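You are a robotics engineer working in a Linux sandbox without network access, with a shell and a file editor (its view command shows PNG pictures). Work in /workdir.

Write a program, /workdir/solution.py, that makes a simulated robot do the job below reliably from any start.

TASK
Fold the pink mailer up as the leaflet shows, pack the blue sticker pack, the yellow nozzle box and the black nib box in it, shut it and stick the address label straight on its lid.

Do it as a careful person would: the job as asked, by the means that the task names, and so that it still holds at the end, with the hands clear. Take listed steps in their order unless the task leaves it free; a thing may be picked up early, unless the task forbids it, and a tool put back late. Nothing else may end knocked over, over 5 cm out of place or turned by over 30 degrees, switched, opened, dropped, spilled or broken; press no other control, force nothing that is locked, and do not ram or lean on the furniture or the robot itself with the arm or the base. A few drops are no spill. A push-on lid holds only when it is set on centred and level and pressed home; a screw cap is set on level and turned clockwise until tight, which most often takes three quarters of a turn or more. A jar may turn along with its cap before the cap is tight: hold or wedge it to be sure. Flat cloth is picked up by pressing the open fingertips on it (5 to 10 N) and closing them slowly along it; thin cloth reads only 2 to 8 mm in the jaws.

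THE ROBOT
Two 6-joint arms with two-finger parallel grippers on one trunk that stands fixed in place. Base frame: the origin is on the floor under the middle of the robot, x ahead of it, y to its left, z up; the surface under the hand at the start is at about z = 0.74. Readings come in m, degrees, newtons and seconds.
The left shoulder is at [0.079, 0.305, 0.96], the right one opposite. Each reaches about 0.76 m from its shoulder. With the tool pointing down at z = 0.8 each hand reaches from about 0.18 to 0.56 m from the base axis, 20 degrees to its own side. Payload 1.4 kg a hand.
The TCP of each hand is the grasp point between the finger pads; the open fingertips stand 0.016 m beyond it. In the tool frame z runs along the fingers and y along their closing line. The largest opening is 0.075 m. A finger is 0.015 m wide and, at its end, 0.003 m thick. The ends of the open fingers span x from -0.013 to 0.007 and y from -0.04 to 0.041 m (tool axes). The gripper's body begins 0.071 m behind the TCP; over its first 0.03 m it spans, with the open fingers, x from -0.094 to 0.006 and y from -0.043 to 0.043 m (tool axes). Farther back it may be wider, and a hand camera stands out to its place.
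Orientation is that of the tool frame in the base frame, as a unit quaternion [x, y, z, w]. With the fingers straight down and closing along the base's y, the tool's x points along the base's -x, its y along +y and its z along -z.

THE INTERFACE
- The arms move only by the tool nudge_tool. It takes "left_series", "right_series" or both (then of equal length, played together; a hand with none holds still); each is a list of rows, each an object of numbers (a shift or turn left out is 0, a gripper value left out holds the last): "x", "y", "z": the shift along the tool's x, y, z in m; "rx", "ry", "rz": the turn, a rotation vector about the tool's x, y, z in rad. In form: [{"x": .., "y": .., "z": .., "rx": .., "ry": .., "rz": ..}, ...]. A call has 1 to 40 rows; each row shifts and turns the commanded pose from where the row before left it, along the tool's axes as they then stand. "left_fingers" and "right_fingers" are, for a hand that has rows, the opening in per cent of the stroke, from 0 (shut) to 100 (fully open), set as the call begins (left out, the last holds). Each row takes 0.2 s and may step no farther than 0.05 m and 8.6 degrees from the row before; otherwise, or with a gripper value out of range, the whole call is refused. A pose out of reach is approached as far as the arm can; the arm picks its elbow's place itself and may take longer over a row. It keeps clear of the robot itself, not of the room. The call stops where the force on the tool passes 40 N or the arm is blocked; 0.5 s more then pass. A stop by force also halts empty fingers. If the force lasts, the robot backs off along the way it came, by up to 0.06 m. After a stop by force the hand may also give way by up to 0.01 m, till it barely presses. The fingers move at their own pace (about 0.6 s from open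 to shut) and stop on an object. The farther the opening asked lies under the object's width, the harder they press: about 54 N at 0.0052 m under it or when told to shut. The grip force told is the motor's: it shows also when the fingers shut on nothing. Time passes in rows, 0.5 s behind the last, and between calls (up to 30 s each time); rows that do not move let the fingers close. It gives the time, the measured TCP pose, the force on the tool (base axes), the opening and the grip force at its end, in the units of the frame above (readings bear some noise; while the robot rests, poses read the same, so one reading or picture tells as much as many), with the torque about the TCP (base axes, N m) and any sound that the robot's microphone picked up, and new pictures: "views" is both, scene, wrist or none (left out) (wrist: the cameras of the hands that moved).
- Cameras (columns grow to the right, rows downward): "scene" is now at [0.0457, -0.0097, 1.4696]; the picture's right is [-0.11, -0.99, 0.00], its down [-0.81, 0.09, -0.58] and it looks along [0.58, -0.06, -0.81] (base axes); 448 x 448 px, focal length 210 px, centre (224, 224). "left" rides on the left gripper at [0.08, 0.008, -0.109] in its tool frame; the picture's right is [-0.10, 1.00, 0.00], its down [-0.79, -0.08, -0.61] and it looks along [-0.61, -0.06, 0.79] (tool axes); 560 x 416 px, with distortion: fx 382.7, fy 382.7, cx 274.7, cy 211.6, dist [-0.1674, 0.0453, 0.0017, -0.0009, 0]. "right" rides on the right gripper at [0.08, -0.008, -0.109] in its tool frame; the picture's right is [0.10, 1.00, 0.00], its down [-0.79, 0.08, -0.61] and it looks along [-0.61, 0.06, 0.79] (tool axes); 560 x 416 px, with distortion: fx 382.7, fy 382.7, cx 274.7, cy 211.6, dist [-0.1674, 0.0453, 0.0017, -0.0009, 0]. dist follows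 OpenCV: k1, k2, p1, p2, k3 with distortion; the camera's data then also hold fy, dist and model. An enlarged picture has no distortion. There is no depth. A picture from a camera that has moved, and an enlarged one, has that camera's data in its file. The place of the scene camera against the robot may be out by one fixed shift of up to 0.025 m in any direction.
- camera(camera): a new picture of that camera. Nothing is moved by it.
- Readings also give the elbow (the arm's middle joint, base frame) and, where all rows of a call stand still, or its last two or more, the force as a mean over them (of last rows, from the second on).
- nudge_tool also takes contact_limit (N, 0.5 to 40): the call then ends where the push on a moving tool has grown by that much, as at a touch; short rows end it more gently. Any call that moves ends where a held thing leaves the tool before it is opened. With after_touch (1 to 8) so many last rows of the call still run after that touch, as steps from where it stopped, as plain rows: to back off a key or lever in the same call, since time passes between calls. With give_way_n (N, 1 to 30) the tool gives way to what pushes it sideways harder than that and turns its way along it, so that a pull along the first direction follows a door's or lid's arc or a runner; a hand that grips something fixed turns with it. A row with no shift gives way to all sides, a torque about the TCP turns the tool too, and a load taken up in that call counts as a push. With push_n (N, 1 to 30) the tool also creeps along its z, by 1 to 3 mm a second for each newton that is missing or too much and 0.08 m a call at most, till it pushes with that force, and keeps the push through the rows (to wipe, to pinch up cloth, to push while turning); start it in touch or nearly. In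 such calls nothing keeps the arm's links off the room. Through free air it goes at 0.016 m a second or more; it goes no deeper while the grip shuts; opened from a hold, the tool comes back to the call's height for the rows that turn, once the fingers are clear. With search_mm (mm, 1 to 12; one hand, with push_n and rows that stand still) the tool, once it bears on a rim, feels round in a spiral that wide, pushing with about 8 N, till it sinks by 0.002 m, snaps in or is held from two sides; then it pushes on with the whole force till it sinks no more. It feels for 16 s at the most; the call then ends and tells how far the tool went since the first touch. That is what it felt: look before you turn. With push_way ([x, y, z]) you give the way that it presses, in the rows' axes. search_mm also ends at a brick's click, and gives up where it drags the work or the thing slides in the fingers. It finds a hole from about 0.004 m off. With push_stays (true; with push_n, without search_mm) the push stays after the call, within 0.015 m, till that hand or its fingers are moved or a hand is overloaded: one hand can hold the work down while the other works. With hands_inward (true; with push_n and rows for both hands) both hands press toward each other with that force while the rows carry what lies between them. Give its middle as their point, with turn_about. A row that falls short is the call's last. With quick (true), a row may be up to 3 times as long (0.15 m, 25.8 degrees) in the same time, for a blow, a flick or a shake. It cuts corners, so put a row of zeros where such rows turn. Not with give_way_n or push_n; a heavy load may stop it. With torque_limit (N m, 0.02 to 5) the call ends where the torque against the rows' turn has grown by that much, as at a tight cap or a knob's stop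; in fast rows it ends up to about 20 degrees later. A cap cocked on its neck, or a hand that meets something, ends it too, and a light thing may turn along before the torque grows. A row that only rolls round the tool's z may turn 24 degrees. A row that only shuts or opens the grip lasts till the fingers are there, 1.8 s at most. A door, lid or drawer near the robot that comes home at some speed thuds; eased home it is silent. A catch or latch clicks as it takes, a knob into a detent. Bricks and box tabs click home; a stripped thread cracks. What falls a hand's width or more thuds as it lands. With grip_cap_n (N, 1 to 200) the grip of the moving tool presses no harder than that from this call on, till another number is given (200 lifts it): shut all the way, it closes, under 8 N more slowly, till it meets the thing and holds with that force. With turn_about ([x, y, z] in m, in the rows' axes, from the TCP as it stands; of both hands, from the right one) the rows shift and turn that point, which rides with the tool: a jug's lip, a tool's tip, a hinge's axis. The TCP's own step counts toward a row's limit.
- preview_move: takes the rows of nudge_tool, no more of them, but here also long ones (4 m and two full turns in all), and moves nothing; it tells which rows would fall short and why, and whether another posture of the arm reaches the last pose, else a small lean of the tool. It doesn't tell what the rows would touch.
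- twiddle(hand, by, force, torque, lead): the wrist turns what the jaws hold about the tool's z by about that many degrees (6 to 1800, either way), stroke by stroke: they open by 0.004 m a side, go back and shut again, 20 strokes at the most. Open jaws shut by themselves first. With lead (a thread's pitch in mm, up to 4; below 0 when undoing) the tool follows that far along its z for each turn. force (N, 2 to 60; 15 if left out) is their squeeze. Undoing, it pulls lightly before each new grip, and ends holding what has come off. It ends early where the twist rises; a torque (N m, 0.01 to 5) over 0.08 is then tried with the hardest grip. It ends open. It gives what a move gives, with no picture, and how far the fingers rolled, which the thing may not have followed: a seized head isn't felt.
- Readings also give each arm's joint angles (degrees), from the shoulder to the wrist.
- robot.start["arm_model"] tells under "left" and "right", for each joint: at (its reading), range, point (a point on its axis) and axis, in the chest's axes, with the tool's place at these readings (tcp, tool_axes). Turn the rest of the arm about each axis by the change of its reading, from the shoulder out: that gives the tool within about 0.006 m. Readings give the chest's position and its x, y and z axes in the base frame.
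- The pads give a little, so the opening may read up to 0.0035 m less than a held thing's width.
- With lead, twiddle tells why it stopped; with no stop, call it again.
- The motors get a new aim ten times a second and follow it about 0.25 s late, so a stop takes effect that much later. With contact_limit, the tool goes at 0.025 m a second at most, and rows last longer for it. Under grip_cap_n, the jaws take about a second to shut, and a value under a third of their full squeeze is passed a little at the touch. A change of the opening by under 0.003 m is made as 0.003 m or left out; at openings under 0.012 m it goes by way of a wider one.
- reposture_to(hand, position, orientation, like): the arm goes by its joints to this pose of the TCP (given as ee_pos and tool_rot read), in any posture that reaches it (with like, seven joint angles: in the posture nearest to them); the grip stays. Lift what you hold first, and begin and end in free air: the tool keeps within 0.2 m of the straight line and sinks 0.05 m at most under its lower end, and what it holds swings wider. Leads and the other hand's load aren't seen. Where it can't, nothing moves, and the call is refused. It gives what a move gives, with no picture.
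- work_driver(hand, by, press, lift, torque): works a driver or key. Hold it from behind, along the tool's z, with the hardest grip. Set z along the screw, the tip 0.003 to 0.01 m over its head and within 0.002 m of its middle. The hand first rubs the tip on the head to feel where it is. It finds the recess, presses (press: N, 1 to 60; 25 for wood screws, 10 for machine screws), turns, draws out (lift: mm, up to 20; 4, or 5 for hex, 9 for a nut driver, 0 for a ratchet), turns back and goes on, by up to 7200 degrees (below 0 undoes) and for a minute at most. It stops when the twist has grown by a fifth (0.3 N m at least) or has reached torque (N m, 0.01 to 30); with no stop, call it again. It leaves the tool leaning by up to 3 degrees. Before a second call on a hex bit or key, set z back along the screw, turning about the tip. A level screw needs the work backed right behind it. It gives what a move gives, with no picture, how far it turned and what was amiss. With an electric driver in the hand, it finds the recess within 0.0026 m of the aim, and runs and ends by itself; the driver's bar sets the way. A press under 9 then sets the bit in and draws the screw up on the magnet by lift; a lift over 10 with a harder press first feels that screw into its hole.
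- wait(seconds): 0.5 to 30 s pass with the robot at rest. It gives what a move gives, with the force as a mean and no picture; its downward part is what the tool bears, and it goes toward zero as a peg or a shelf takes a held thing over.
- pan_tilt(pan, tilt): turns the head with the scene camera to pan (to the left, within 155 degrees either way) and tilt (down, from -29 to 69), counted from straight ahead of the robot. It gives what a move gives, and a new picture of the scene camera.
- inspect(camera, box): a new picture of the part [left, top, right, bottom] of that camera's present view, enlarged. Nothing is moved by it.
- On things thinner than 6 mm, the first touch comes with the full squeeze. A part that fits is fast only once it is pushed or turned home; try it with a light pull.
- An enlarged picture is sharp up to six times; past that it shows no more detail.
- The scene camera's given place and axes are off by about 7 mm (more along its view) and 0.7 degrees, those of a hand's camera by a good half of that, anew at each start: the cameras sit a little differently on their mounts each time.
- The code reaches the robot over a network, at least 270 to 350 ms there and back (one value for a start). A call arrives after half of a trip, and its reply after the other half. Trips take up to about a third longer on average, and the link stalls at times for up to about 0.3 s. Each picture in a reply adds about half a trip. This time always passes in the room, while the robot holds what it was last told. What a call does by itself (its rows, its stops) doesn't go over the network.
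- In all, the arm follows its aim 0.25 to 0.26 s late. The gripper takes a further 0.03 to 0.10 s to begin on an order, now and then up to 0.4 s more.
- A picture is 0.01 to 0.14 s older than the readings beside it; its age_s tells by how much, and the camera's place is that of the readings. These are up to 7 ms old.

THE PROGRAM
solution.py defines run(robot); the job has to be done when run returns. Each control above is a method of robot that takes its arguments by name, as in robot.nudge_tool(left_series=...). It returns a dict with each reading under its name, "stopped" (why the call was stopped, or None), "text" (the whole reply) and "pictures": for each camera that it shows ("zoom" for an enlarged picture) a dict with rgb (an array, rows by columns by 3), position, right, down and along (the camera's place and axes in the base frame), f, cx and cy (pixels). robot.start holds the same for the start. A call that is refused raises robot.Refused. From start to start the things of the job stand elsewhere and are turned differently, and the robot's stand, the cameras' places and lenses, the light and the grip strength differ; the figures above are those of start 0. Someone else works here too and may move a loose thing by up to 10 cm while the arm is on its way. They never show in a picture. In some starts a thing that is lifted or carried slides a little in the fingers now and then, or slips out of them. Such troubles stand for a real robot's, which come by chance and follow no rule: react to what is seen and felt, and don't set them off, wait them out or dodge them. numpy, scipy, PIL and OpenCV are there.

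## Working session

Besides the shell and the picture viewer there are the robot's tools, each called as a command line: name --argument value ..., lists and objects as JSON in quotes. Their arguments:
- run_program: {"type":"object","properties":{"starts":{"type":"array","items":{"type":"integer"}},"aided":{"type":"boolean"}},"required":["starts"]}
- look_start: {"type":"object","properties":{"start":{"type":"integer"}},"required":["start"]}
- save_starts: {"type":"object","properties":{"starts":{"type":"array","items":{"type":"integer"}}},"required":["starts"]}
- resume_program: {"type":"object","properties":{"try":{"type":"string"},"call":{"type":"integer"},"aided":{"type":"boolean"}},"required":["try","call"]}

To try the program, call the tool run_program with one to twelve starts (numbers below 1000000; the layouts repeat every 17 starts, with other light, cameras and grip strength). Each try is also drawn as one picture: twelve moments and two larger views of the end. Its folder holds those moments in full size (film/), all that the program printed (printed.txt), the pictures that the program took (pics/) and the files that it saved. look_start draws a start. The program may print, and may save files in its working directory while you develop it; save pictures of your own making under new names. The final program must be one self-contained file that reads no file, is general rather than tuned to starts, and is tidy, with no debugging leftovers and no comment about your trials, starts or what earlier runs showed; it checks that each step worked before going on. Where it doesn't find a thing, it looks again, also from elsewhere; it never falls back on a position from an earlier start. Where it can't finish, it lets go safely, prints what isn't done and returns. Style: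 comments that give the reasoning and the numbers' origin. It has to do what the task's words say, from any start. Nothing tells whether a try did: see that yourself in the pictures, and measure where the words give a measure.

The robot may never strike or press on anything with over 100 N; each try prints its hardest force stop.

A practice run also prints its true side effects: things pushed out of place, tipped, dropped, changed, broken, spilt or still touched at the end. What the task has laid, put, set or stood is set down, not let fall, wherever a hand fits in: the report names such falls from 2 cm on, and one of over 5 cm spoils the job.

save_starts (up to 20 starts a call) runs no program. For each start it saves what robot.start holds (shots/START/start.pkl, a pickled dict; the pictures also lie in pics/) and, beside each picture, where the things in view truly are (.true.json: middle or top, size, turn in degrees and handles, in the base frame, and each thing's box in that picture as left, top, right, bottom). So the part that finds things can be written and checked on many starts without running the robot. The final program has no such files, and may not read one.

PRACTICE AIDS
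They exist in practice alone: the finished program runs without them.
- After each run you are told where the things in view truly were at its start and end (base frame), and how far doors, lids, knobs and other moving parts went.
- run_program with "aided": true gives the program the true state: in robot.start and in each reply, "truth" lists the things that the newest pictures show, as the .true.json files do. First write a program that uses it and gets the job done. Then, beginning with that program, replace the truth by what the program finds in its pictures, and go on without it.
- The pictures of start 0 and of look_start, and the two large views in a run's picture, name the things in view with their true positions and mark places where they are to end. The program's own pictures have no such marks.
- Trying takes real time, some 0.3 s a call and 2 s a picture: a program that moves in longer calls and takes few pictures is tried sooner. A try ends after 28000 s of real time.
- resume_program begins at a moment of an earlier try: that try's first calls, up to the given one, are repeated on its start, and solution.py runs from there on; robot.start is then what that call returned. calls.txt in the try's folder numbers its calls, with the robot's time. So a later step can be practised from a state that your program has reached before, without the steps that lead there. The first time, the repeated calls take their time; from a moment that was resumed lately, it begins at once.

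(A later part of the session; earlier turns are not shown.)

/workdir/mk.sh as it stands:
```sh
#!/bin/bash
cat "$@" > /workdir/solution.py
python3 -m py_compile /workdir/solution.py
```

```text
truly, at the start (base frame, m): pink mailer middle [0.387, -0.163, 0.741], turned -116.0 degrees; blue sticker pack middle [0.4, -0.515, 0.756], turned 98.0 degrees; pink mailer inside top [0.391, -0.165, 0.743], turned -116.0 degrees; yellow nozzle box middle [0.316, -0.528, 0.756], turned 98.0 degrees; black nib box middle [0.485, -0.503, 0.756], turned 98.0 degrees; address label middle [0.352, 0.213, 0.815], turned -103.0 degrees; pink mailer left front ear middle [0.355, -0.004, 0.741], turned to -0.0 degrees (shut 90.0, open 0.0); pink mailer front wall middle [0.298, -0.12, 0.741], turned to 0.0 degrees (shut 90.0, open 0.0); pink mailer left outer wall middle [0.448, -0.038, 0.741], turned to 0.0 degrees (shut 90.0, open 0.0); pink mailer left wall top middle [0.465, -0.003, 0.741], turned to 0.0 degrees (shut 90.0, open 0.0); pink mailer left inner wall middle [0.481, 0.032, 0.741], turned to 0.0 degrees (shut 90.0, open 0.0); pink mailer right front ear middle [0.243, -0.236, 0.741], turned to -0.0 degrees (shut 90.0, open 0.0); label feeder middle [0.389, 0.205, 0.777], turned -103.0 degrees; pink mailer right inner wall middle [0.293, -0.357, 0.741], turned to 0.0 degrees (shut 90.0, open 0.0); pink mailer left back ear middle [0.532, -0.09, 0.741], turned to 0.0 degrees (shut 90.0, open 0.0); pink mailer right outer wall middle [0.326, -0.288, 0.741], turned to 0.0 degrees (shut 90.0, open 0.0)
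truly, at the end (base frame, m): pink mailer middle [0.387, -0.163, 0.741], turned -116.0 degrees; blue sticker pack middle [0.4, -0.515, 0.756], turned 98.0 degrees; pink mailer inside top [0.391, -0.165, 0.743], turned -116.0 degrees; yellow nozzle box middle [0.316, -0.528, 0.756], turned 98.0 degrees; black nib box middle [0.485, -0.503, 0.756], turned 98.0 degrees; address label middle [0.352, 0.213, 0.815], turned -103.0 degrees; order goods board middle [0.4, -0.515, 0.744], turned 98.0 degrees; label feeder middle [0.389, 0.205, 0.777], turned -103.0 degrees; pink mailer right inner wall middle [0.293, -0.357, 0.741], turned to 0.0 degrees (shut 90.0, open 0.0); pink mailer right wall top middle [0.31, -0.323, 0.741], turned to 0.0 degrees (shut 90.0, open 0.0); pink mailer right back ear middle [0.419, -0.322, 0.741], turned to 0.0 degrees (shut 90.0, open 0.0); pink mailer right outer wall middle [0.326, -0.288, 0.741], turned to 0.0 degrees (shut 90.0, open 0.0); pink mailer left front ear middle [0.355, -0.004, 0.741], turned to -0.0 degrees (shut 90.0, open 0.0); pink mailer right lid wing middle [0.514, -0.356, 0.741], turned to 0.0 degrees (shut 90.0, open 0.0); pink mailer left inner wall middle [0.481, 0.032, 0.741], turned to 0.0 degrees (shut 90.0, open 0.0); pink mailer right front ear middle [0.243, -0.236, 0.741], turned to -0.0 degrees (shut 90.0, open 0.0)
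truly, parts that move: pink mailer left front ear turns from 90 (shut) to 0 (open) degrees: -0 at the start, -0 to -0 on the way, -0 at the end; pink mailer front wall turns from 90 (shut) to 0 (open) degrees: 0 at the start, 0 to 0 on the way, 0 at the end; pink mailer left outer wall turns from 90 (shut) to 0 (open) degrees: 0 at the start, 0 to 0 on the way, 0 at the end; pink mailer left wall top turns from 90 (shut) to 0 (open) degrees: 0 at the start, 0 to 0 on the way, 0 at the end; pink mailer left inner wall turns from 90 (shut) to 0 (open) degrees: 0 at the start, 0 to 0 on the way, 0 at the end; pink mailer right front ear turns from 90 (shut) to 0 (open) degrees: -0 at the start, -0 to -0 on the way, -0 at the end; pink mailer right inner wall turns from 90 (shut) to 0 (open) degrees: 0 at the start, 0 to 0 on the way, 0 at the end; pink mailer left back ear turns from 90 (shut) to 0 (open) degrees: 0 at the start, 0 to 0 on the way, 0 at the end

start 177: the program ran to its end; ended at 15 s after 8 calls; force stops 0; side effects: none; picture: runs/054_start177/film.png
truly, at the start (base frame, m): pink mailer middle [0.413, -0.045, 0.741], turned -105.0 degrees; blue sticker pack middle [0.563, -0.487, 0.756], turned 85.0 degrees; pink mailer inside top [0.417, -0.046, 0.743], turned -105.0 degrees; yellow nozzle box middle [0.478, -0.481, 0.756], turned 85.0 degrees; black nib box middle [0.648, -0.494, 0.756], turned 85.0 degrees; address label middle [0.404, 0.274, 0.815], turned -82.0 degrees; label feeder middle [0.442, 0.279, 0.777], turned -82.0 degrees; pink mailer left inner wall middle [0.469, 0.164, 0.741], turned to 0.0 degrees (shut 90.0, open 0.0); pink mailer left front ear middle [0.352, 0.105, 0.741], turned to -0.0 degrees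 (shut 90.0, open 0.0); pink mailer left wall top middle [0.459, 0.127, 0.741], turned to 0.0 degrees (shut 90.0, open 0.0); pink mailer left outer wall middle [0.449, 0.09, 0.741], turned to 0.0 degrees (shut 90.0, open 0.0); pink mailer right inner wall middle [0.356, -0.253, 0.741], turned to 0.0 degrees (shut 90.0, open 0.0)
truly, at the end (base frame, m): pink mailer middle [0.413, -0.045, 0.741], turned -105.0 degrees; blue sticker pack middle [0.563, -0.487, 0.756], turned 85.0 degrees; pink mailer inside top [0.417, -0.046, 0.743], turned -105.0 degrees; yellow nozzle box middle [0.478, -0.481, 0.756], turned 85.0 degrees; black nib box middle [0.648, -0.494, 0.756], turned 85.0 degrees; address label middle [0.404, 0.274, 0.815], turned -82.0 degrees; order goods board middle [0.563, -0.487, 0.744], turned 85.0 degrees; label feeder middle [0.442, 0.279, 0.777], turned -82.0 degrees; pink mailer left inner wall middle [0.469, 0.164, 0.741], turned to 0.0 degrees (shut 90.0, open 0.0); pink mailer left front ear middle [0.352, 0.105, 0.741], turned to -0.0 degrees (shut 90.0, open 0.0); pink mailer left wall top middle [0.459, 0.127, 0.741], turned to 0.0 degrees (shut 90.0, open 0.0); pink mailer left outer wall middle [0.449, 0.09, 0.741], turned to 0.0 degrees (shut 90.0, open 0.0); pink mailer right inner wall middle [0.356, -0.253, 0.741], turned to 0.0 degrees (shut 90.0, open 0.0); pink mailer right wall top middle [0.366, -0.216, 0.741], turned to 0.0 degrees (shut 90.0, open 0.0); pink mailer right back ear middle [0.474, -0.195, 0.741], turned to 0.0 degrees (shut 90.0, open 0.0); pink mailer right lid wing middle [0.573, -0.211, 0.741], turned to 0.0 degrees (shut 90.0, open 0.0)
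truly, parts that move: pink mailer left inner wall turns from 90 (shut) to 0 (open) degrees: 0 at the start, 0 to 0 on the way, 0 at the end; pink mailer left front ear turns from 90 (shut) to 0 (open) degrees: -0 at the start, -0 to -0 on the way, -0 at the end; pink mailer left wall top turns from 90 (shut) to 0 (open) degrees: 0 at the start, 0 to 0 on the way, 0 at the end; pink mailer left outer wall turns from 90 (shut) to 0 (open) degrees: 0 at the start, 0 to 0 on the way, 0 at the end; pink mailer right inner wall turns from 90 (shut) to 0 (open) degrees: 0 at the start, 0 to 0 on the way, 0 at the end; pink mailer right wall top turns from 90 (shut) to 0 (open) degrees: 0 at the start, 0 to 0 on the way, 0 at the end; pink mailer right outer wall turns from 90 (shut) to 0 (open) degrees: 0 at the start, 0 to 0 on the way, 0 at the end; pink mailer right front ear turns from 90 (shut) to 0 (open) degrees: -0 at the start, -0 to -0 on the way, -0 at the end

start 178: the program ran to its end; ended at 22 s after 8 calls; force stops 0; side effects: none; picture: runs/054_start178/film.png
truly, at the start (base frame, m): pink mailer middle [0.434, -0.065, 0.741], turned -124.0 degrees; blue sticker pack middle [0.483, -0.454, 0.756], turned 150.0 degrees; pink mailer inside top [0.437, -0.068, 0.743], turned -124.0 degrees; yellow nozzle box middle [0.441, -0.528, 0.756], turned 150.0 degrees; black nib box middle [0.525, -0.38, 0.756], turned 150.0 degrees; address label middle [0.472, 0.309, 0.815], turned -88.0 degrees; pink mailer right inner wall middle [0.314, -0.245, 0.741], turned to 0.0 degrees (shut 90.0, open 0.0); pink mailer right wall top middle [0.335, -0.213, 0.741], turned to 0.0 degrees (shut 90.0, open 0.0); pink mailer right back ear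 middle [0.444, -0.227, 0.741], turned to 0.0 degrees (shut 90.0, open 0.0); order goods board middle [0.483, -0.454, 0.744], turned 150.0 degrees; pink mailer right outer wall middle [0.357, -0.181, 0.741], turned to 0.0 degrees (shut 90.0, open 0.0); label feeder middle [0.51, 0.311, 0.777], turned -88.0 degrees; pink mailer right lid wing middle [0.533, -0.274, 0.741], turned to 0.0 degrees (shut 90.0, open 0.0); pink mailer right front ear middle [0.281, -0.118, 0.741], turned to -0.0 degrees (shut 90.0, open 0.0); pink mailer back wall middle [0.517, -0.121, 0.741], turned to -0.0 degrees (shut 90.0, open 0.0); pink mailer lid middle [0.598, -0.175, 0.741], turned to -0.0 degrees (shut 90.0, open 0.0)
truly, at the end (base frame, m): pink mailer middle [0.434, -0.065, 0.741], turned -124.0 degrees; blue sticker pack middle [0.483, -0.454, 0.756], turned 150.0 degrees; pink mailer inside top [0.437, -0.068, 0.743], turned -124.0 degrees; yellow nozzle box middle [0.441, -0.528, 0.756], turned 150.0 degrees; black nib box middle [0.525, -0.38, 0.756], turned 150.0 degrees; address label middle [0.472, 0.309, 0.815], turned -88.0 degrees; label feeder middle [0.51, 0.311, 0.777], turned -88.0 degrees; order goods board middle [0.483, -0.454, 0.744], turned 150.0 degrees; pink mailer left front ear middle [0.423, 0.096, 0.741], turned to -0.0 degrees (shut 90.0, open 0.0); pink mailer left inner wall middle [0.554, 0.115, 0.741], turned to 0.0 degrees (shut 90.0, open 0.0); pink mailer left wall top middle [0.532, 0.083, 0.741], turned to 0.0 degrees (shut 90.0, open 0.0); pink mailer right lid wing middle [0.533, -0.274, 0.741], turned to 0.0 degrees (shut 90.0, open 0.0); pink mailer left outer wall middle [0.511, 0.05, 0.741], turned to 0.0 degrees (shut 90.0, open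 0.0); pink mailer front wall middle [0.351, -0.01, 0.741], turned to 0.0 degrees (shut 90.0, open 0.0); pink mailer tuck flap middle [0.677, -0.227, 0.741], turned to -0.0 degrees (shut 90.0, open 0.0); pink mailer right back ear middle [0.444, -0.227, 0.741], turned to 0.0 degrees (shut 90.0, open 0.0)
truly, parts that move: pink mailer right inner wall turns from 90 (shut) to 0 (open) degrees: 0 at the start, 0 to 0 on the way, 0 at the end; pink mailer right wall top turns from 90 (shut) to 0 (open) degrees: 0 at the start, 0 to 0 on the way, 0 at the end; pink mailer right back ear turns from 90 (shut) to 0 (open) degrees: 0 at the start, 0 to 0 on the way, 0 at the end; pink mailer right outer wall turns from 90 (shut) to 0 (open) degrees: 0 at the start, 0 to 0 on the way, 0 at the end; pink mailer right lid wing turns from 90 (shut) to 0 (open) degrees: 0 at the start, 0 to 0 on the way, 0 at the end; pink mailer right front ear turns from 90 (shut) to 0 (open) degrees: -0 at the start, -0 to -0 on the way, -0 at the end; pink mailer back wall turns from 90 (shut) to 0 (open) degrees: -0 at the start, -0 to -0 on the way, -0 at the end; pink mailer lid turns from 90 (shut) to 0 (open) degrees: -0 at the start, -0 to -0 on the way, -0 at the end

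start 179: the program ran to its end; ended at 16 s after 8 calls; force stops 0; side effects: none; picture: runs/054_start179/film.png
truly, at the start (base frame, m): pink mailer middle [0.432, -0.023, 0.741], turned -64.0 degrees; blue sticker pack middle [0.521, -0.464, 0.756], turned -101.0 degrees; pink mailer inside top [0.435, -0.022, 0.743], turned -64.0 degrees; yellow nozzle box middle [0.605, -0.48, 0.756], turned -101.0 degrees; black nib box middle [0.438, -0.447, 0.756], turned -101.0 degrees; address label middle [0.372, 0.33, 0.815], turned -106.0 degrees; label feeder middle [0.409, 0.319, 0.777], turned -106.0 degrees; pink mailer left inner wall middle [0.339, 0.172, 0.741], turned to 0.0 degrees (shut 90.0, open 0.0); pink mailer left wall top middle [0.355, 0.137, 0.741], turned to 0.0 degrees (shut 90.0, open 0.0); pink mailer left outer wall middle [0.372, 0.102, 0.741], turned to 0.0 degrees (shut 90.0, open 0.0); pink mailer left back ear middle [0.465, 0.135, 0.741], turned to 0.0 degrees (shut 90.0, open 0.0); order goods board middle [0.521, -0.464, 0.744], turned -101.0 degrees; pink mailer left front ear middle [0.288, 0.05, 0.741], turned to -0.0 degrees (shut 90.0, open 0.0); pink mailer left lid wing middle [0.559, 0.169, 0.741], turned to 0.0 degrees (shut 90.0, open 0.0)
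truly, at the end (base frame, m): pink mailer middle [0.432, -0.023, 0.741], turned -64.0 degrees; blue sticker pack middle [0.521, -0.464, 0.756], turned -101.0 degrees; pink mailer inside top [0.435, -0.022, 0.743], turned -64.0 degrees; yellow nozzle box middle [0.605, -0.48, 0.756], turned -101.0 degrees; black nib box middle [0.438, -0.447, 0.756], turned -101.0 degrees; address label middle [0.372, 0.33, 0.815], turned -106.0 degrees; order goods board middle [0.521, -0.464, 0.744], turned -101.0 degrees; label feeder middle [0.409, 0.319, 0.777], turned -106.0 degrees; pink mailer left inner wall middle [0.339, 0.172, 0.741], turned to 0.0 degrees (shut 90.0, open 0.0); pink mailer left wall top middle [0.355, 0.137, 0.741], turned to 0.0 degrees (shut 90.0, open 0.0); pink mailer right inner wall middle [0.525, -0.219, 0.741], turned to 0.0 degrees (shut 90.0, open 0.0); pink mailer left outer wall middle [0.372, 0.102, 0.741], turned to 0.0 degrees (shut 90.0, open 0.0); pink mailer left back ear middle [0.465, 0.135, 0.741], turned to 0.0 degrees (shut 90.0, open 0.0); pink mailer right wall top middle [0.508, -0.184, 0.741], turned to 0.0 degrees (shut 90.0, open 0.0); pink mailer left lid wing middle [0.559, 0.169, 0.741], turned to 0.0 degrees (shut 90.0, open 0.0); pink mailer left front ear middle [0.288, 0.05, 0.741], turned to -0.0 degrees (shut 90.0, open 0.0)
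truly, parts that move: pink mailer left inner wall turns from 90 (shut) to 0 (open) degrees: 0 at the start, 0 to 0 on the way, 0 at the end; pink mailer left wall top turns from 90 (shut) to 0 (open) degrees: 0 at the start, 0 to 0 on the way, 0 at the end; pink mailer left outer wall turns from 90 (shut) to 0 (open) degrees: 0 at the start, 0 to 0 on the way, 0 at the end; pink mailer left back ear turns from 90 (shut) to 0 (open) degrees: 0 at the start, 0 to 0 on the way, 0 at the end; pink mailer left front ear turns from 90 (shut) to 0 (open) degrees: -0 at the start, -0 to -0 on the way, -0 at the end; pink mailer left lid wing turns from 90 (shut) to 0 (open) degrees: 0 at the start, 0 to 0 on the way, 0 at the end; pink mailer right front ear turns from 90 (shut) to 0 (open) degrees: -0 at the start, -0 to -0 on the way, -0 at the end; pink mailer right inner wall turns from 90 (shut) to 0 (open) degrees: 0 at the start, 0 to 0 on the way, 0 at the end

start 180: the program ran to its end; ended at 17 s after 8 calls; force stops 0; side effects: none; picture: runs/054_start180/film.png
truly, at the start (base frame, m): pink mailer middle [0.387, 0.051, 0.741], turned -78.0 degrees; blue sticker pack middle [0.405, -0.391, 0.756], turned 125.0 degrees; pink mailer inside top [0.391, 0.052, 0.743], turned -78.0 degrees; yellow nozzle box middle [0.336, -0.441, 0.756], turned 125.0 degrees; black nib box middle [0.474, -0.342, 0.756], turned 125.0 degrees; address label middle [0.456, 0.353, 0.815], turned -124.0 degrees; pink mailer front wall middle [0.29, 0.031, 0.741], turned to 0.0 degrees (shut 90.0, open 0.0); pink mailer left front ear middle [0.264, 0.157, 0.741], turned to -0.0 degrees (shut 90.0, open 0.0); pink mailer left outer wall middle [0.358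, 0.187, 0.741], turned to 0.0 degrees (shut 90.0, open 0.0); pink mailer left wall top middle [0.351, 0.225, 0.741], turned to 0.0 degrees (shut 90.0, open 0.0); pink mailer back wall middle [0.484, 0.071, 0.741], turned to -0.0 degrees (shut 90.0, open 0.0); pink mailer right front ear middle [0.317, -0.095, 0.741], turned to -0.0 degrees (shut 90.0, open 0.0); pink mailer left back ear middle [0.457, 0.197, 0.741], turned to 0.0 degrees (shut 90.0, open 0.0); pink mailer right outer wall middle [0.415, -0.085, 0.741], turned to 0.0 degrees (shut 90.0, open 0.0); pink mailer left inner wall middle [0.343, 0.263, 0.741], turned to 0.0 degrees (shut 90.0, open 0.0); pink mailer right inner wall middle [0.431, -0.161, 0.741], turned to 0.0 degrees (shut 90.0, open 0.0)
truly, at the end (base frame, m): pink mailer middle [0.387, 0.051, 0.741], turned -78.0 degrees; blue sticker pack middle [0.405, -0.391, 0.756], turned 125.0 degrees; pink mailer inside top [0.391, 0.052, 0.743], turned -78.0 degrees; yellow nozzle box middle [0.336, -0.441, 0.756], turned 125.0 degrees; black nib box middle [0.474, -0.342, 0.756], turned 125.0 degrees; address label middle [0.456, 0.353, 0.815], turned -124.0 degrees; label feeder middle [0.487, 0.332, 0.777], turned -124.0 degrees; order goods board middle [0.405, -0.391, 0.744], turned 125.0 degrees; pink mailer left inner wall middle [0.343, 0.263, 0.741], turned to 0.0 degrees (shut 90.0, open 0.0); pink mailer left wall top middle [0.351, 0.225, 0.741], turned to 0.0 degrees (shut 90.0, open 0.0); pink mailer left back ear middle [0.457, 0.197, 0.741], turned to 0.0 degrees (shut 90.0, open 0.0); pink mailer left lid wing middle [0.556, 0.208, 0.741], turned to 0.0 degrees (shut 90.0, open 0.0); pink mailer left outer wall middle [0.358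, 0.187, 0.741], turned to 0.0 degrees (shut 90.0, open 0.0); pink mailer left front ear middle [0.264, 0.157, 0.741], turned to -0.0 degrees (shut 90.0, open 0.0); pink mailer right inner wall middle [0.431, -0.161, 0.741], turned to 0.0 degrees (shut 90.0, open 0.0); pink mailer back wall middle [0.484, 0.071, 0.741], turned to -0.0 degrees (shut 90.0, open 0.0)
truly, parts that move: pink mailer front wall turns from 90 (shut) to 0 (open) degrees: 0 at the start, 0 to 0 on the way, 0 at the end; pink mailer left front ear turns from 90 (shut) to 0 (open) degrees: -0 at the start, -0 to -0 on the way, -0 at the end; pink mailer left outer wall turns from 90 (shut) to 0 (open) degrees: 0 at the start, 0 to 0 on the way, 0 at the end; pink mailer left wall top turns from 90 (shut) to 0 (open) degrees: 0 at the start, 0 to 0 on the way, 0 at the end; pink mailer back wall turns from 90 (shut) to 0 (open) degrees: -0 at the start, -0 to -0 on the way, -0 at the end; pink mailer right front ear turns from 90 (shut) to 0 (open) degrees: -0 at the start, -0 to -0 on the way, -0 at the end; pink mailer left back ear turns from 90 (shut) to 0 (open) degrees: 0 at the start, 0 to 0 on the way, 0 at the end; pink mailer right outer wall turns from 90 (shut) to 0 (open) degrees: 0 at the start, 0 to 0 on the way, 0 at the end

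start 181: the program ran to its end; ended at 20 s after 8 calls; force stops 0; side effects: none; picture: runs/054_start181/film.png
truly, at the start (base frame, m): pink mailer middle [0.403, 0.12, 0.741], turned -89.0 degrees; blue sticker pack middle [0.361, -0.365, 0.756], turned 14.0 degrees; pink mailer inside top [0.407, 0.12, 0.743], turned -89.0 degrees; yellow nozzle box middle [0.341, -0.282, 0.756], turned 14.0 degrees; black nib box middle [0.381, -0.447, 0.756], turned 14.0 degrees; address label middle [0.469, 0.41, 0.815], turned -61.0 degrees; pink mailer right inner wall middle [0.407, -0.096, 0.741], turned to 0.0 degrees (shut 90.0, open 0.0); pink mailer right wall top middle [0.407, -0.057, 0.741], turned to 0.0 degrees (shut 90.0, open 0.0); pink mailer right outer wall middle [0.406, -0.019, 0.741], turned to 0.0 degrees (shut 90.0, open 0.0); pink mailer right front ear middle [0.307, -0.01, 0.741], turned to -0.0 degrees (shut 90.0, open 0.0); pink mailer front wall middle [0.304, 0.118, 0.741], turned to 0.0 degrees (shut 90.0, open 0.0); order goods board middle [0.361, -0.365, 0.744], turned 14.0 degrees; pink mailer right back ear middle [0.504, -0.006, 0.741], turned to 0.0 degrees (shut 90.0, open 0.0); pink mailer left front ear middle [0.302, 0.247, 0.741], turned to -0.0 degrees (shut 90.0, open 0.0); pink mailer left outer wall middle [0.4, 0.259, 0.741], turned to 0.0 degrees (shut 90.0, open 0.0); pink mailer back wall middle [0.503, 0.122, 0.741], turned to -0.0 degrees (shut 90.0, open 0.0)
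truly, at the end (base frame, m): pink mailer middle [0.403, 0.12, 0.741], turned -89.0 degrees; blue sticker pack middle [0.361, -0.365, 0.756], turned 14.0 degrees; pink mailer inside top [0.407, 0.12, 0.743], turned -89.0 degrees; yellow nozzle box middle [0.341, -0.282, 0.756], turned 14.0 degrees; black nib box middle [0.381, -0.447, 0.756], turned 14.0 degrees; address label middle [0.469, 0.41, 0.815], turned -61.0 degrees; order goods board middle [0.361, -0.365, 0.744], turned 14.0 degrees; label feeder middle [0.503, 0.428, 0.777], turned -61.0 degrees; pink mailer left inner wall middle [0.399, 0.336, 0.741], turned to 0.0 degrees (shut 90.0, open 0.0); pink mailer left wall top middle [0.4, 0.298, 0.741], turned to 0.0 degrees (shut 90.0, open 0.0); pink mailer left outer wall middle [0.4, 0.259, 0.741], turned to 0.0 degrees (shut 90.0, open 0.0); pink mailer left back ear middle [0.499, 0.251, 0.741], turned to 0.0 degrees (shut 90.0, open 0.0); pink mailer right inner wall middle [0.407, -0.096, 0.741], turned to 0.0 degrees (shut 90.0, open 0.0); pink mailer left front ear middle [0.302, 0.247, 0.741], turned to -0.0 degrees (shut 90.0, open 0.0); pink mailer right wall top middle [0.407, -0.057, 0.741], turned to 0.0 degrees (shut 90.0, open 0.0); pink mailer left lid wing middle [0.599, 0.243, 0.741], turned to 0.0 degrees (shut 90.0, open 0.0)
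truly, parts that move: pink mailer right inner wall turns from 90 (shut) to 0 (open) degrees: 0 at the start, 0 to 0 on the way, 0 at the end; pink mailer right wall top turns from 90 (shut) to 0 (open) degrees: 0 at the start, 0 to 0 on the way, 0 at the end; pink mailer right outer wall turns from 90 (shut) to 0 (open) degrees: 0 at the start, 0 to 0 on the way, 0 at the end; pink mailer right front ear turns from 90 (shut) to 0 (open) degrees: -0 at the start, -0 to -0 on the way, -0 at the end; pink mailer front wall turns from 90 (shut) to 0 (open) degrees: 0 at the start, 0 to 0 on the way, 0 at the end; pink mailer right back ear turns from 90 (shut) to 0 (open) degrees: 0 at the start, 0 to 0 on the way, 0 at the end; pink mailer left front ear turns from 90 (shut) to 0 (open) degrees: -0 at the start, -0 to -0 on the way, -0 at the end; pink mailer left outer wall turns from 90 (shut) to 0 (open) degrees: 0 at the start, 0 to 0 on the way, 0 at the end
```

```bash
cd /workdir; ls; ls src dev; wc -l src/* dev/dbg.py dev/x1.py dev/x4.py; cat b.sh
```

```text
__pycache__
b.sh
dev
geo.py
last.sh
mk.sh
mont.py
pics
res.py
runs
shots
solution.py
src
start0
state
dev:
__pycache__
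a.py
cal.py
cal2.py
calls.py
col.py
cpl.py
dbg.py
e1.py
e2.py
e3.py
e4.py
e5.py
e6.py
e7.py
e8.py
e9.py
h_lid_050.py
kin.py
lay.py
lay2.py
lib0.py
lib1.py
lib2.py
mock.py
ov.py
p1.py
p2.py
p3.py
pd.py
prim.py
q.py
q1.py
q2.py
q3.py
q4.py
q5.py
q6.py
q7.py
q8.py
q9.py
qq.py
rect.py
src_053
stiff.py
t1.py
t2.py
t3.py
t4.py
things.py
tips.py
x1.py
x2.py
x3.py
x4.py
zb.py

src:
a_motion.py
b_mailer.py
c_eyes.py
d_hands.py
e_seeing.py
f_fold.py
g_pack.py
h_lid.py
i_label.py
  274 src/a_motion.py
   55 src/b_mailer.py
  330 src/c_eyes.py
   38 src/d_hands.py
   57 src/e_seeing.py
  298 src/f_fold.py
   45 src/g_pack.py
  121 src/h_lid.py
   55 src/i_label.py
  116 dev/dbg.py
   57 dev/x1.py
   20 dev/x4.py
 1466 total
#!/bin/bash
cd /workdir; ./mk.sh src/a_*.py src/b_*.py src/c_*.py dev/dbg.py src/[d-w]_*.py dev/$1.py
```

```bash
cd /workdir; cat src/a_motion.py src/b_mailer.py
```

```text
import numpy as np
import cv2
from scipy.ndimage import map_coordinates
from scipy.optimize import least_squares
from scipy.spatial.transform import Rotation

# All lengths are in mm, angles in degrees and forces in N. The world frame is the base frame
# lowered to the table top. The box frame has its origin under the middle of the mailer's floor,
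# U to the right along the front wall, V toward the lid and Z up.
U, V, Z = np.eye(3)
ZERO = np.zeros(3)
TABLE = np.array([0.0, 0.0, 740.0])
LEFT, RIGHT = -1, 1                     # a side is the sign of its U coordinate
NAME = {LEFT: "left", RIGHT: "right"}
TIP = np.array([0.0, 0.0, 16.0])        # the fingertips in the tool frame
OPEN = 75.0


class Failed(Exception):
    """A step did not work and cannot be mended."""


def vec(*values):
    return np.array(values, float)


def sin(angle):
    return np.sin(np.radians(angle))


def cos(angle):
    return np.cos(np.radians(angle))


def wrap(angle, period=360.0):
    return (angle + period / 2) % period - period / 2


def cross(a, b):
    """The cross product along the last axis, several times quicker than numpy's for small arrays."""
    return a[..., [1, 2, 0]] * b[..., [2, 0, 1]] - a[..., [2, 0, 1]] * b[..., [1, 2, 0]]


def spin(rotvec):
    """The matrix of a rotation vector in radians."""
    return cv2.Rodrigues(np.asarray(rotvec, float))[0]


def turn(axis, angle):
    return spin(np.radians(angle) * np.asarray(axis, float) / np.linalg.norm(axis))


def unspin(matrix):
    return Rotation.from_matrix(matrix).as_rotvec()


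def tool(camera, *leans):
    """Fingers down with the hand camera toward `camera`; each (way, angle) tips the wrist that way."""
    rot = np.column_stack([camera, cross(-Z, camera), -Z])
    for way, angle in leans:
        rot = turn(cross(Z, way), angle) @ rot
    return rot


def finger(rot, way, gap):
    """The inner edge, in the tool frame, of the tip of the finger that lies toward `way`."""
    return TIP + np.sign(rot[:, 1] @ way) * gap / 2 * V


class Frame:
    """A place and a turn on the table. Yaw 0 is square to the robot, with V pointing ahead."""

    def __init__(self, x, y, yaw):
        self.origin, self.yaw = vec(x, y, 0), yaw
        self.rot = turn(Z, yaw - 90)

    def world(self, points):
        return np.asarray(points) @ self.rot.T + self.origin

    def local(self, points):
        return (np.asarray(points) - self.origin) @ self.rot

    def pose(self, place, rot, force=ZERO, point=TIP):
        return Pose(self.world(place), self.rot @ rot, self.rot @ force, point)


class Pose:
    """The tool's `point` at `place`, turned by `rot` and pushing with `force`, in the world frame."""

    def __init__(self, place, rot, force=ZERO, point=TIP):
        self.place, self.rot, self.force, self.point = place, rot, force, point

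    def at(self, point):
        return self.place + self.rot @ (point - self.point)

    def moved(self, shift=ZERO, force=ZERO):
        return Pose(self.place + shift, self.rot, force, self.point)

    def toward(self, other, share):
        start = self.at(other.point)
        return Pose(start + share * (other.place - start),
                    spin(share * unspin(other.rot @ self.rot.T)) @ self.rot,
                    self.force + share * (other.force - self.force), other.point)


class Arm:
    """One arm: its kinematics, how it truly stands against its readings, and its last command."""

    JOINTS = [0, 1, 3, 4, 5, 6]         # the third of the seven listed joints is fixed
    # N mm per radian, measured by pressing on the table. Commanding the deflection that a force
    # causes lets a soft arm push with a known force and keep its fingertip in place.
    STIFFNESS = 1000 * vec(270, 430, 270, 18, 18, 11)

    def __init__(self, start, side):
        self.name = NAME[side]
        model = start["arm_model"][self.name]
        chest, axes = 1000 * np.array(start["chest position"]) - TABLE, np.array(start["chest axes"])
        self.home = np.radians(model["at"])[self.JOINTS]
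        self.low, self.high = np.radians(model["range"])[self.JOINTS].T
        self.points = 1000 * np.array(model["point"])[self.JOINTS] @ axes + chest
        self.axes = np.array(model["axis"])[self.JOINTS] @ axes
        self.axes /= np.linalg.norm(self.axes, axis=1, keepdims=True)
        self.tcp = 1000 * np.array(model["tcp"]) @ axes + chest
        self.rot = spin(unspin((np.array(model["tool_axes"]) @ axes).T))
        self.offsets = np.zeros(6)      # true joint angles less the read ones
        self.shift = np.zeros(3)        # true place of the shoulder less the modelled one
        self.mount = np.zeros(6)        # the hand camera's error on its mount: shift, rotation vector
        self.longer = 0.0               # how much lower the fingertips touch than the camera showed
        self.read(start)
        self.rebase()

    def read(self, reply):
        self.joints = np.radians(reply[self.name + "_joint angles"])[self.JOINTS]
        self.reading = (1000 * np.array(reply[self.name + "_ee_pos"]) - TABLE,
                        Rotation.from_quat(reply[self.name + "_tool_rot"]).as_matrix())
        self.gap = 1000 * reply[self.name + "_finger_gap"]
        self.force = np.array(reply[self.name + "_force"])

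    def rebase(self):
        """After a stop the robot's command is the pose that it has reached."""
        self.command, self.aim, self.seed = self.reading, self.here(), self.joints + self.offsets

    def chain(self, joints):
        """The TCP, the tool's rotation, and a point and the axis of each joint."""
        rot, shift, points, axes = np.eye(3), ZERO, np.empty((6, 3)), np.empty((6, 3))
        for i in range(6):
            points[i], axes[i] = rot @ self.points[i] + shift, rot @ self.axes[i]
            step = spin(axes[i] * (joints[i] - self.home[i]))
            rot, shift = step @ rot, step @ (shift - points[i]) + points[i]
        return rot @ self.tcp + shift, rot @ self.rot, points, axes

    def true_pose(self, joints, reading):
        """The read pose, corrected by what the joint offsets do to the model."""
        place, rot = self.chain(joints)[:2]
        true_place, true_rot = self.chain(joints + self.offsets)[:2]
        return reading[0] + true_place - place + self.shift, true_rot @ rot.T @ reading[1]

    def here(self, point=TIP):
        place, rot = self.true_pose(self.joints, self.reading)
        return Pose(place + rot @ point, rot, ZERO, point)

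    def lengthen(self, error):
        self.longer, self.shift = self.longer + error, self.shift - error * Z
        self.aim = self.aim.moved(-error * Z, self.aim.force)

    def solve(self, pose, seed=None, margin=1.0):
        """True joint angles for a pose, `margin` degrees inside their limits, and the miss in mm."""
        joints = self.seed if seed is None else seed
        target, room = pose.at(ZERO) - self.shift, np.radians(margin)
        for _ in range(40):
            place, rot, points, axes = self.chain(joints)
            error = np.r_[target - place, 200 * unspin(pose.rot @ rot.T)]
            if np.linalg.norm(error) < 0.02:
                break
            jacobian = np.r_[cross(axes, place - points).T, 200 * axes.T]
            step = jacobian.T @ np.linalg.solve(jacobian @ jacobian.T + 50 * np.eye(6), error)
            joints = np.clip(joints + step / max(1, np.abs(step).max() / 0.4),
                             self.low + self.offsets + room, self.high + self.offsets - room)
        return joints, np.linalg.norm(error)

    def order(self, pose):
        """The pose to command, in the robot's own terms, so that the tool truly gets to `pose`."""
        self.seed, self.miss = self.solve(pose)
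        if self.miss > 1:               # at a joint's limit the search can stray; start it afresh
            self.seed, self.miss = min((self.seed, self.miss), self.solve(pose, self.home), key=lambda found: found[1])
        points, axes = self.chain(self.seed)[2:]
        bend = cross(axes, pose.place - self.shift - points) @ pose.force / self.STIFFNESS
        return self.chain(np.clip(self.seed - self.offsets + bend, self.low + 0.01, self.high - 0.01))[:2]


class Rig:
    """Both arms and the cameras, moved through lists of poses."""

    def __init__(self, robot):
        self.robot = robot
        self.arm = {side: Arm(robot.start, side) for side in NAME}
        self.reply = robot.start
        self.heard = ""
        self.slack = {}                 # holds that a stop has undone, to be taken up with the next move

    def take(self, reply):
        self.reply = reply
        self.heard += reply["text"]
        for arm in self.arm.values():
            arm.read(reply)
        return reply

    def rows(self, ways, step):
        """Commands for each hand along its way; the hands reach their n-th poses together."""
        commands = {side: [self.arm[side].command] for side in ways}
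        for i in range(max(map(len, ways.values()))):
            legs = {side: (self.arm[side].aim, way[min(i, len(way) - 1)]) for side, way in ways.items()}
            count = 1
            for a, b in legs.values():
                length = max(np.linalg.norm(b.at(p) - a.at(p)) for p in (ZERO, b.point))
                angle = np.degrees(np.linalg.norm(unspin(b.rot @ a.rot.T)))
                # Forces are ramped by 5 N a row, so that the arm does not ring.
                count = max(count, length / step, angle / 7.5, np.linalg.norm(b.force - a.force) / 5)
            count = int(np.ceil(count - 1e-6))
            for k in range(1, count + 1):
                for side, (a, b) in legs.items():
                    commands[side].append(self.arm[side].order(a.toward(b, k / count)))
                    self.arm[side].aim = b
        rows = {side: [] for side in ways}
        for k in range(len(commands[side]) - 1):
            legs = {side: (*c[k], c[k + 1][0] - c[k][0], unspin(c[k][1].T @ c[k + 1][1]))
                    for side, c in commands.items()}
            # A row may step 50 mm and 8.6 degrees (0.15 rad) at most.
            parts = int(max(max(np.linalg.norm(d) / 49, np.linalg.norm(w) / 0.147)
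                            for _, _, d, w in legs.values())) + 1
            for side, (_, rot, shift, twist) in legs.items():
                for j in range(parts):
                    local = (rot @ spin(twist * j / parts)).T @ shift / 1000
                    rows[side].append(np.r_[local, twist] / parts)
        return rows

    def go(self, ways, step=45.0, gaps=None, hold=0, views=None, **options):
        """Move along `ways` (side: a pose or a list of them) at `step` mm a row, then rest `hold` rows.

        `gaps` (side: opening) are set as the move begins. Returns whether the move ran to its end.
        """
        moving = list(ways)
        ways = {side: way if isinstance(way, list) else [way] for side, way in {**self.slack, **ways}.items()}
        self.slack = {}
        rows = {side: r + [np.zeros(6)] * hold for side, r in self.rows(ways, step).items()}
        total = len(next(iter(rows.values())))
        for first in range(0, total, 40):
            call = dict(options, views=views) if views and first + 40 >= total else dict(options)
            for side, series in rows.items():
                arm, series = self.arm[side], series[first:first + 40]
                call[arm.name + "_series"] = [dict(zip(("x", "y", "z", "rx", "ry", "rz"), map(float, row)))
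                                              for row in series]
                if gaps and side in gaps:
                    call[arm.name + "_fingers"] = float(np.clip(100 * gaps[side] / OPEN, 0, 100))
                for row in series:
                    place, rot = arm.command
                    arm.command = place + rot @ (1000 * row[:3]), rot @ spin(row[3:])
            reply = self.take(self.robot.nudge_tool(**call))
            short = [side for side in NAME if reply["stopped"] or NAME[side] + " hand out of reach" in reply["text"]]
            for side in short:
                if side not in moving and self.arm[side].aim.force.any():
                    self.slack[side] = self.arm[side].aim
                self.arm[side].rebase()
            if short:
                return False
        return True

    def move(self, side, way, step=45.0, gap=None, **options):
        return self.go({side: way}, step, None if gap is None else {side: gap}, **options)

    def grip(self, side, gap, hold=3, **options):
        """Set the opening without moving. Returns the opening reached."""
        self.move(side, self.arm[side].aim, gap=gap, hold=hold, **options)
        return self.arm[side].gap


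# The blank's die line, measured in pictures: for each panel its parent, its crease (a point and the
# way in which the panel runs out from it) and its outline. Side panels are given for the right side.
CARD = 3.0
MIDDLE_PANELS = {
    "floor": (None, None, None, [(-103, -64), (103, -64), (103, 64), (-103, 64)]),
    "front": ("floor", (0, -64), (0, -1), [(-100, -135), (100, -135), (100, -64), (-100, -64)]),
    "back": ("floor", (0, 64), (0, 1), [(-100, 64), (100, 64), (100, 135), (-100, 135)]),
    "lid": ("back", (0, 135), (0, 1), [(-92.5, 135), (92.5, 135), (92.5, 260), (-92.5, 260)]),
    "tuck": ("lid", (0, 260), (0, 1), [(-87.7, 260), (87.7, 260), (87.7, 305.5), (82, 319.6), (67.7, 325.5),
                                       (-67.7, 325.5), (-82, 319.6), (-87.7, 305.5)]),
}
SIDE_PANELS = {
    "front ear": ("front", (100, 0), (1, 0), [(100, -134), (135, -131), (159.5, -117), (159.5, -66), (100, -66)]),
    "back ear": ("back", (100, 0), (1, 0), [(100, 66), (159.5, 66), (159.5, 117), (135, 131), (100, 134)]),
    "outer": ("floor", (103, 0), (1, 0), [(103, -65), (174.3, -65), (174.3, 65), (103, 65)]),
    "top": ("outer", (174.3, 0), (1, 0), [(174.3, -61), (181, -61), (181, 61), (174.3, 61)]),
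    "inner": ("top", (181, 0), (1, 0), [(181, -61), (249.4, -58), (249.4, 58), (181, 61)]),
    "wing": ("lid", (92.5, 0), (1, 0), [(92.5, 136), (112, 141), (130, 154), (144, 171), (154.5, 190),
                                        (154.5, 232), (92.5, 253)]),
}


def panel_table():
    """Panels by name, or by (name, side): parent, crease point, crease axis, outline."""
    table = {}
    for side, panels in ((None, MIDDLE_PANELS), (LEFT, SIDE_PANELS), (RIGHT, SIDE_PANELS)):
        mirror = vec(side or 1, 1, 1)
        for name, (parent, point, way, outline) in panels.items():
            corners = np.column_stack([outline, np.zeros(len(outline))]) * mirror
            crease = (vec(*point, CARD / 2) * mirror, cross(vec(*way, 0) * mirror, Z)) if parent else (None, None)
            table[(name, side) if side else name] = ((parent, side) if parent in SIDE_PANELS else parent,
                                                     *crease, corners[::side or 1])
    return table


PANELS = panel_table()


def fold(angles):
    """Rotation and shift of each panel in the box frame when the creases stand at `angles`."""
    placed = {"floor": (np.eye(3), ZERO)}
    for key, (parent, point, axis, _) in PANELS.items():
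        if parent:
            rot, shift = placed[parent]
            bend = turn(axis, angles.get(key, 0.0))
            placed[key] = rot @ bend, shift + rot @ (point - bend @ point)
    return placed


def slabs(angles):
    """The corners of each panel's two faces in the box frame."""
    return {key: np.r_[PANELS[key][3], PANELS[key][3] + CARD * Z] @ rot.T + shift
            for key, (rot, shift) in fold(angles).items()}
```

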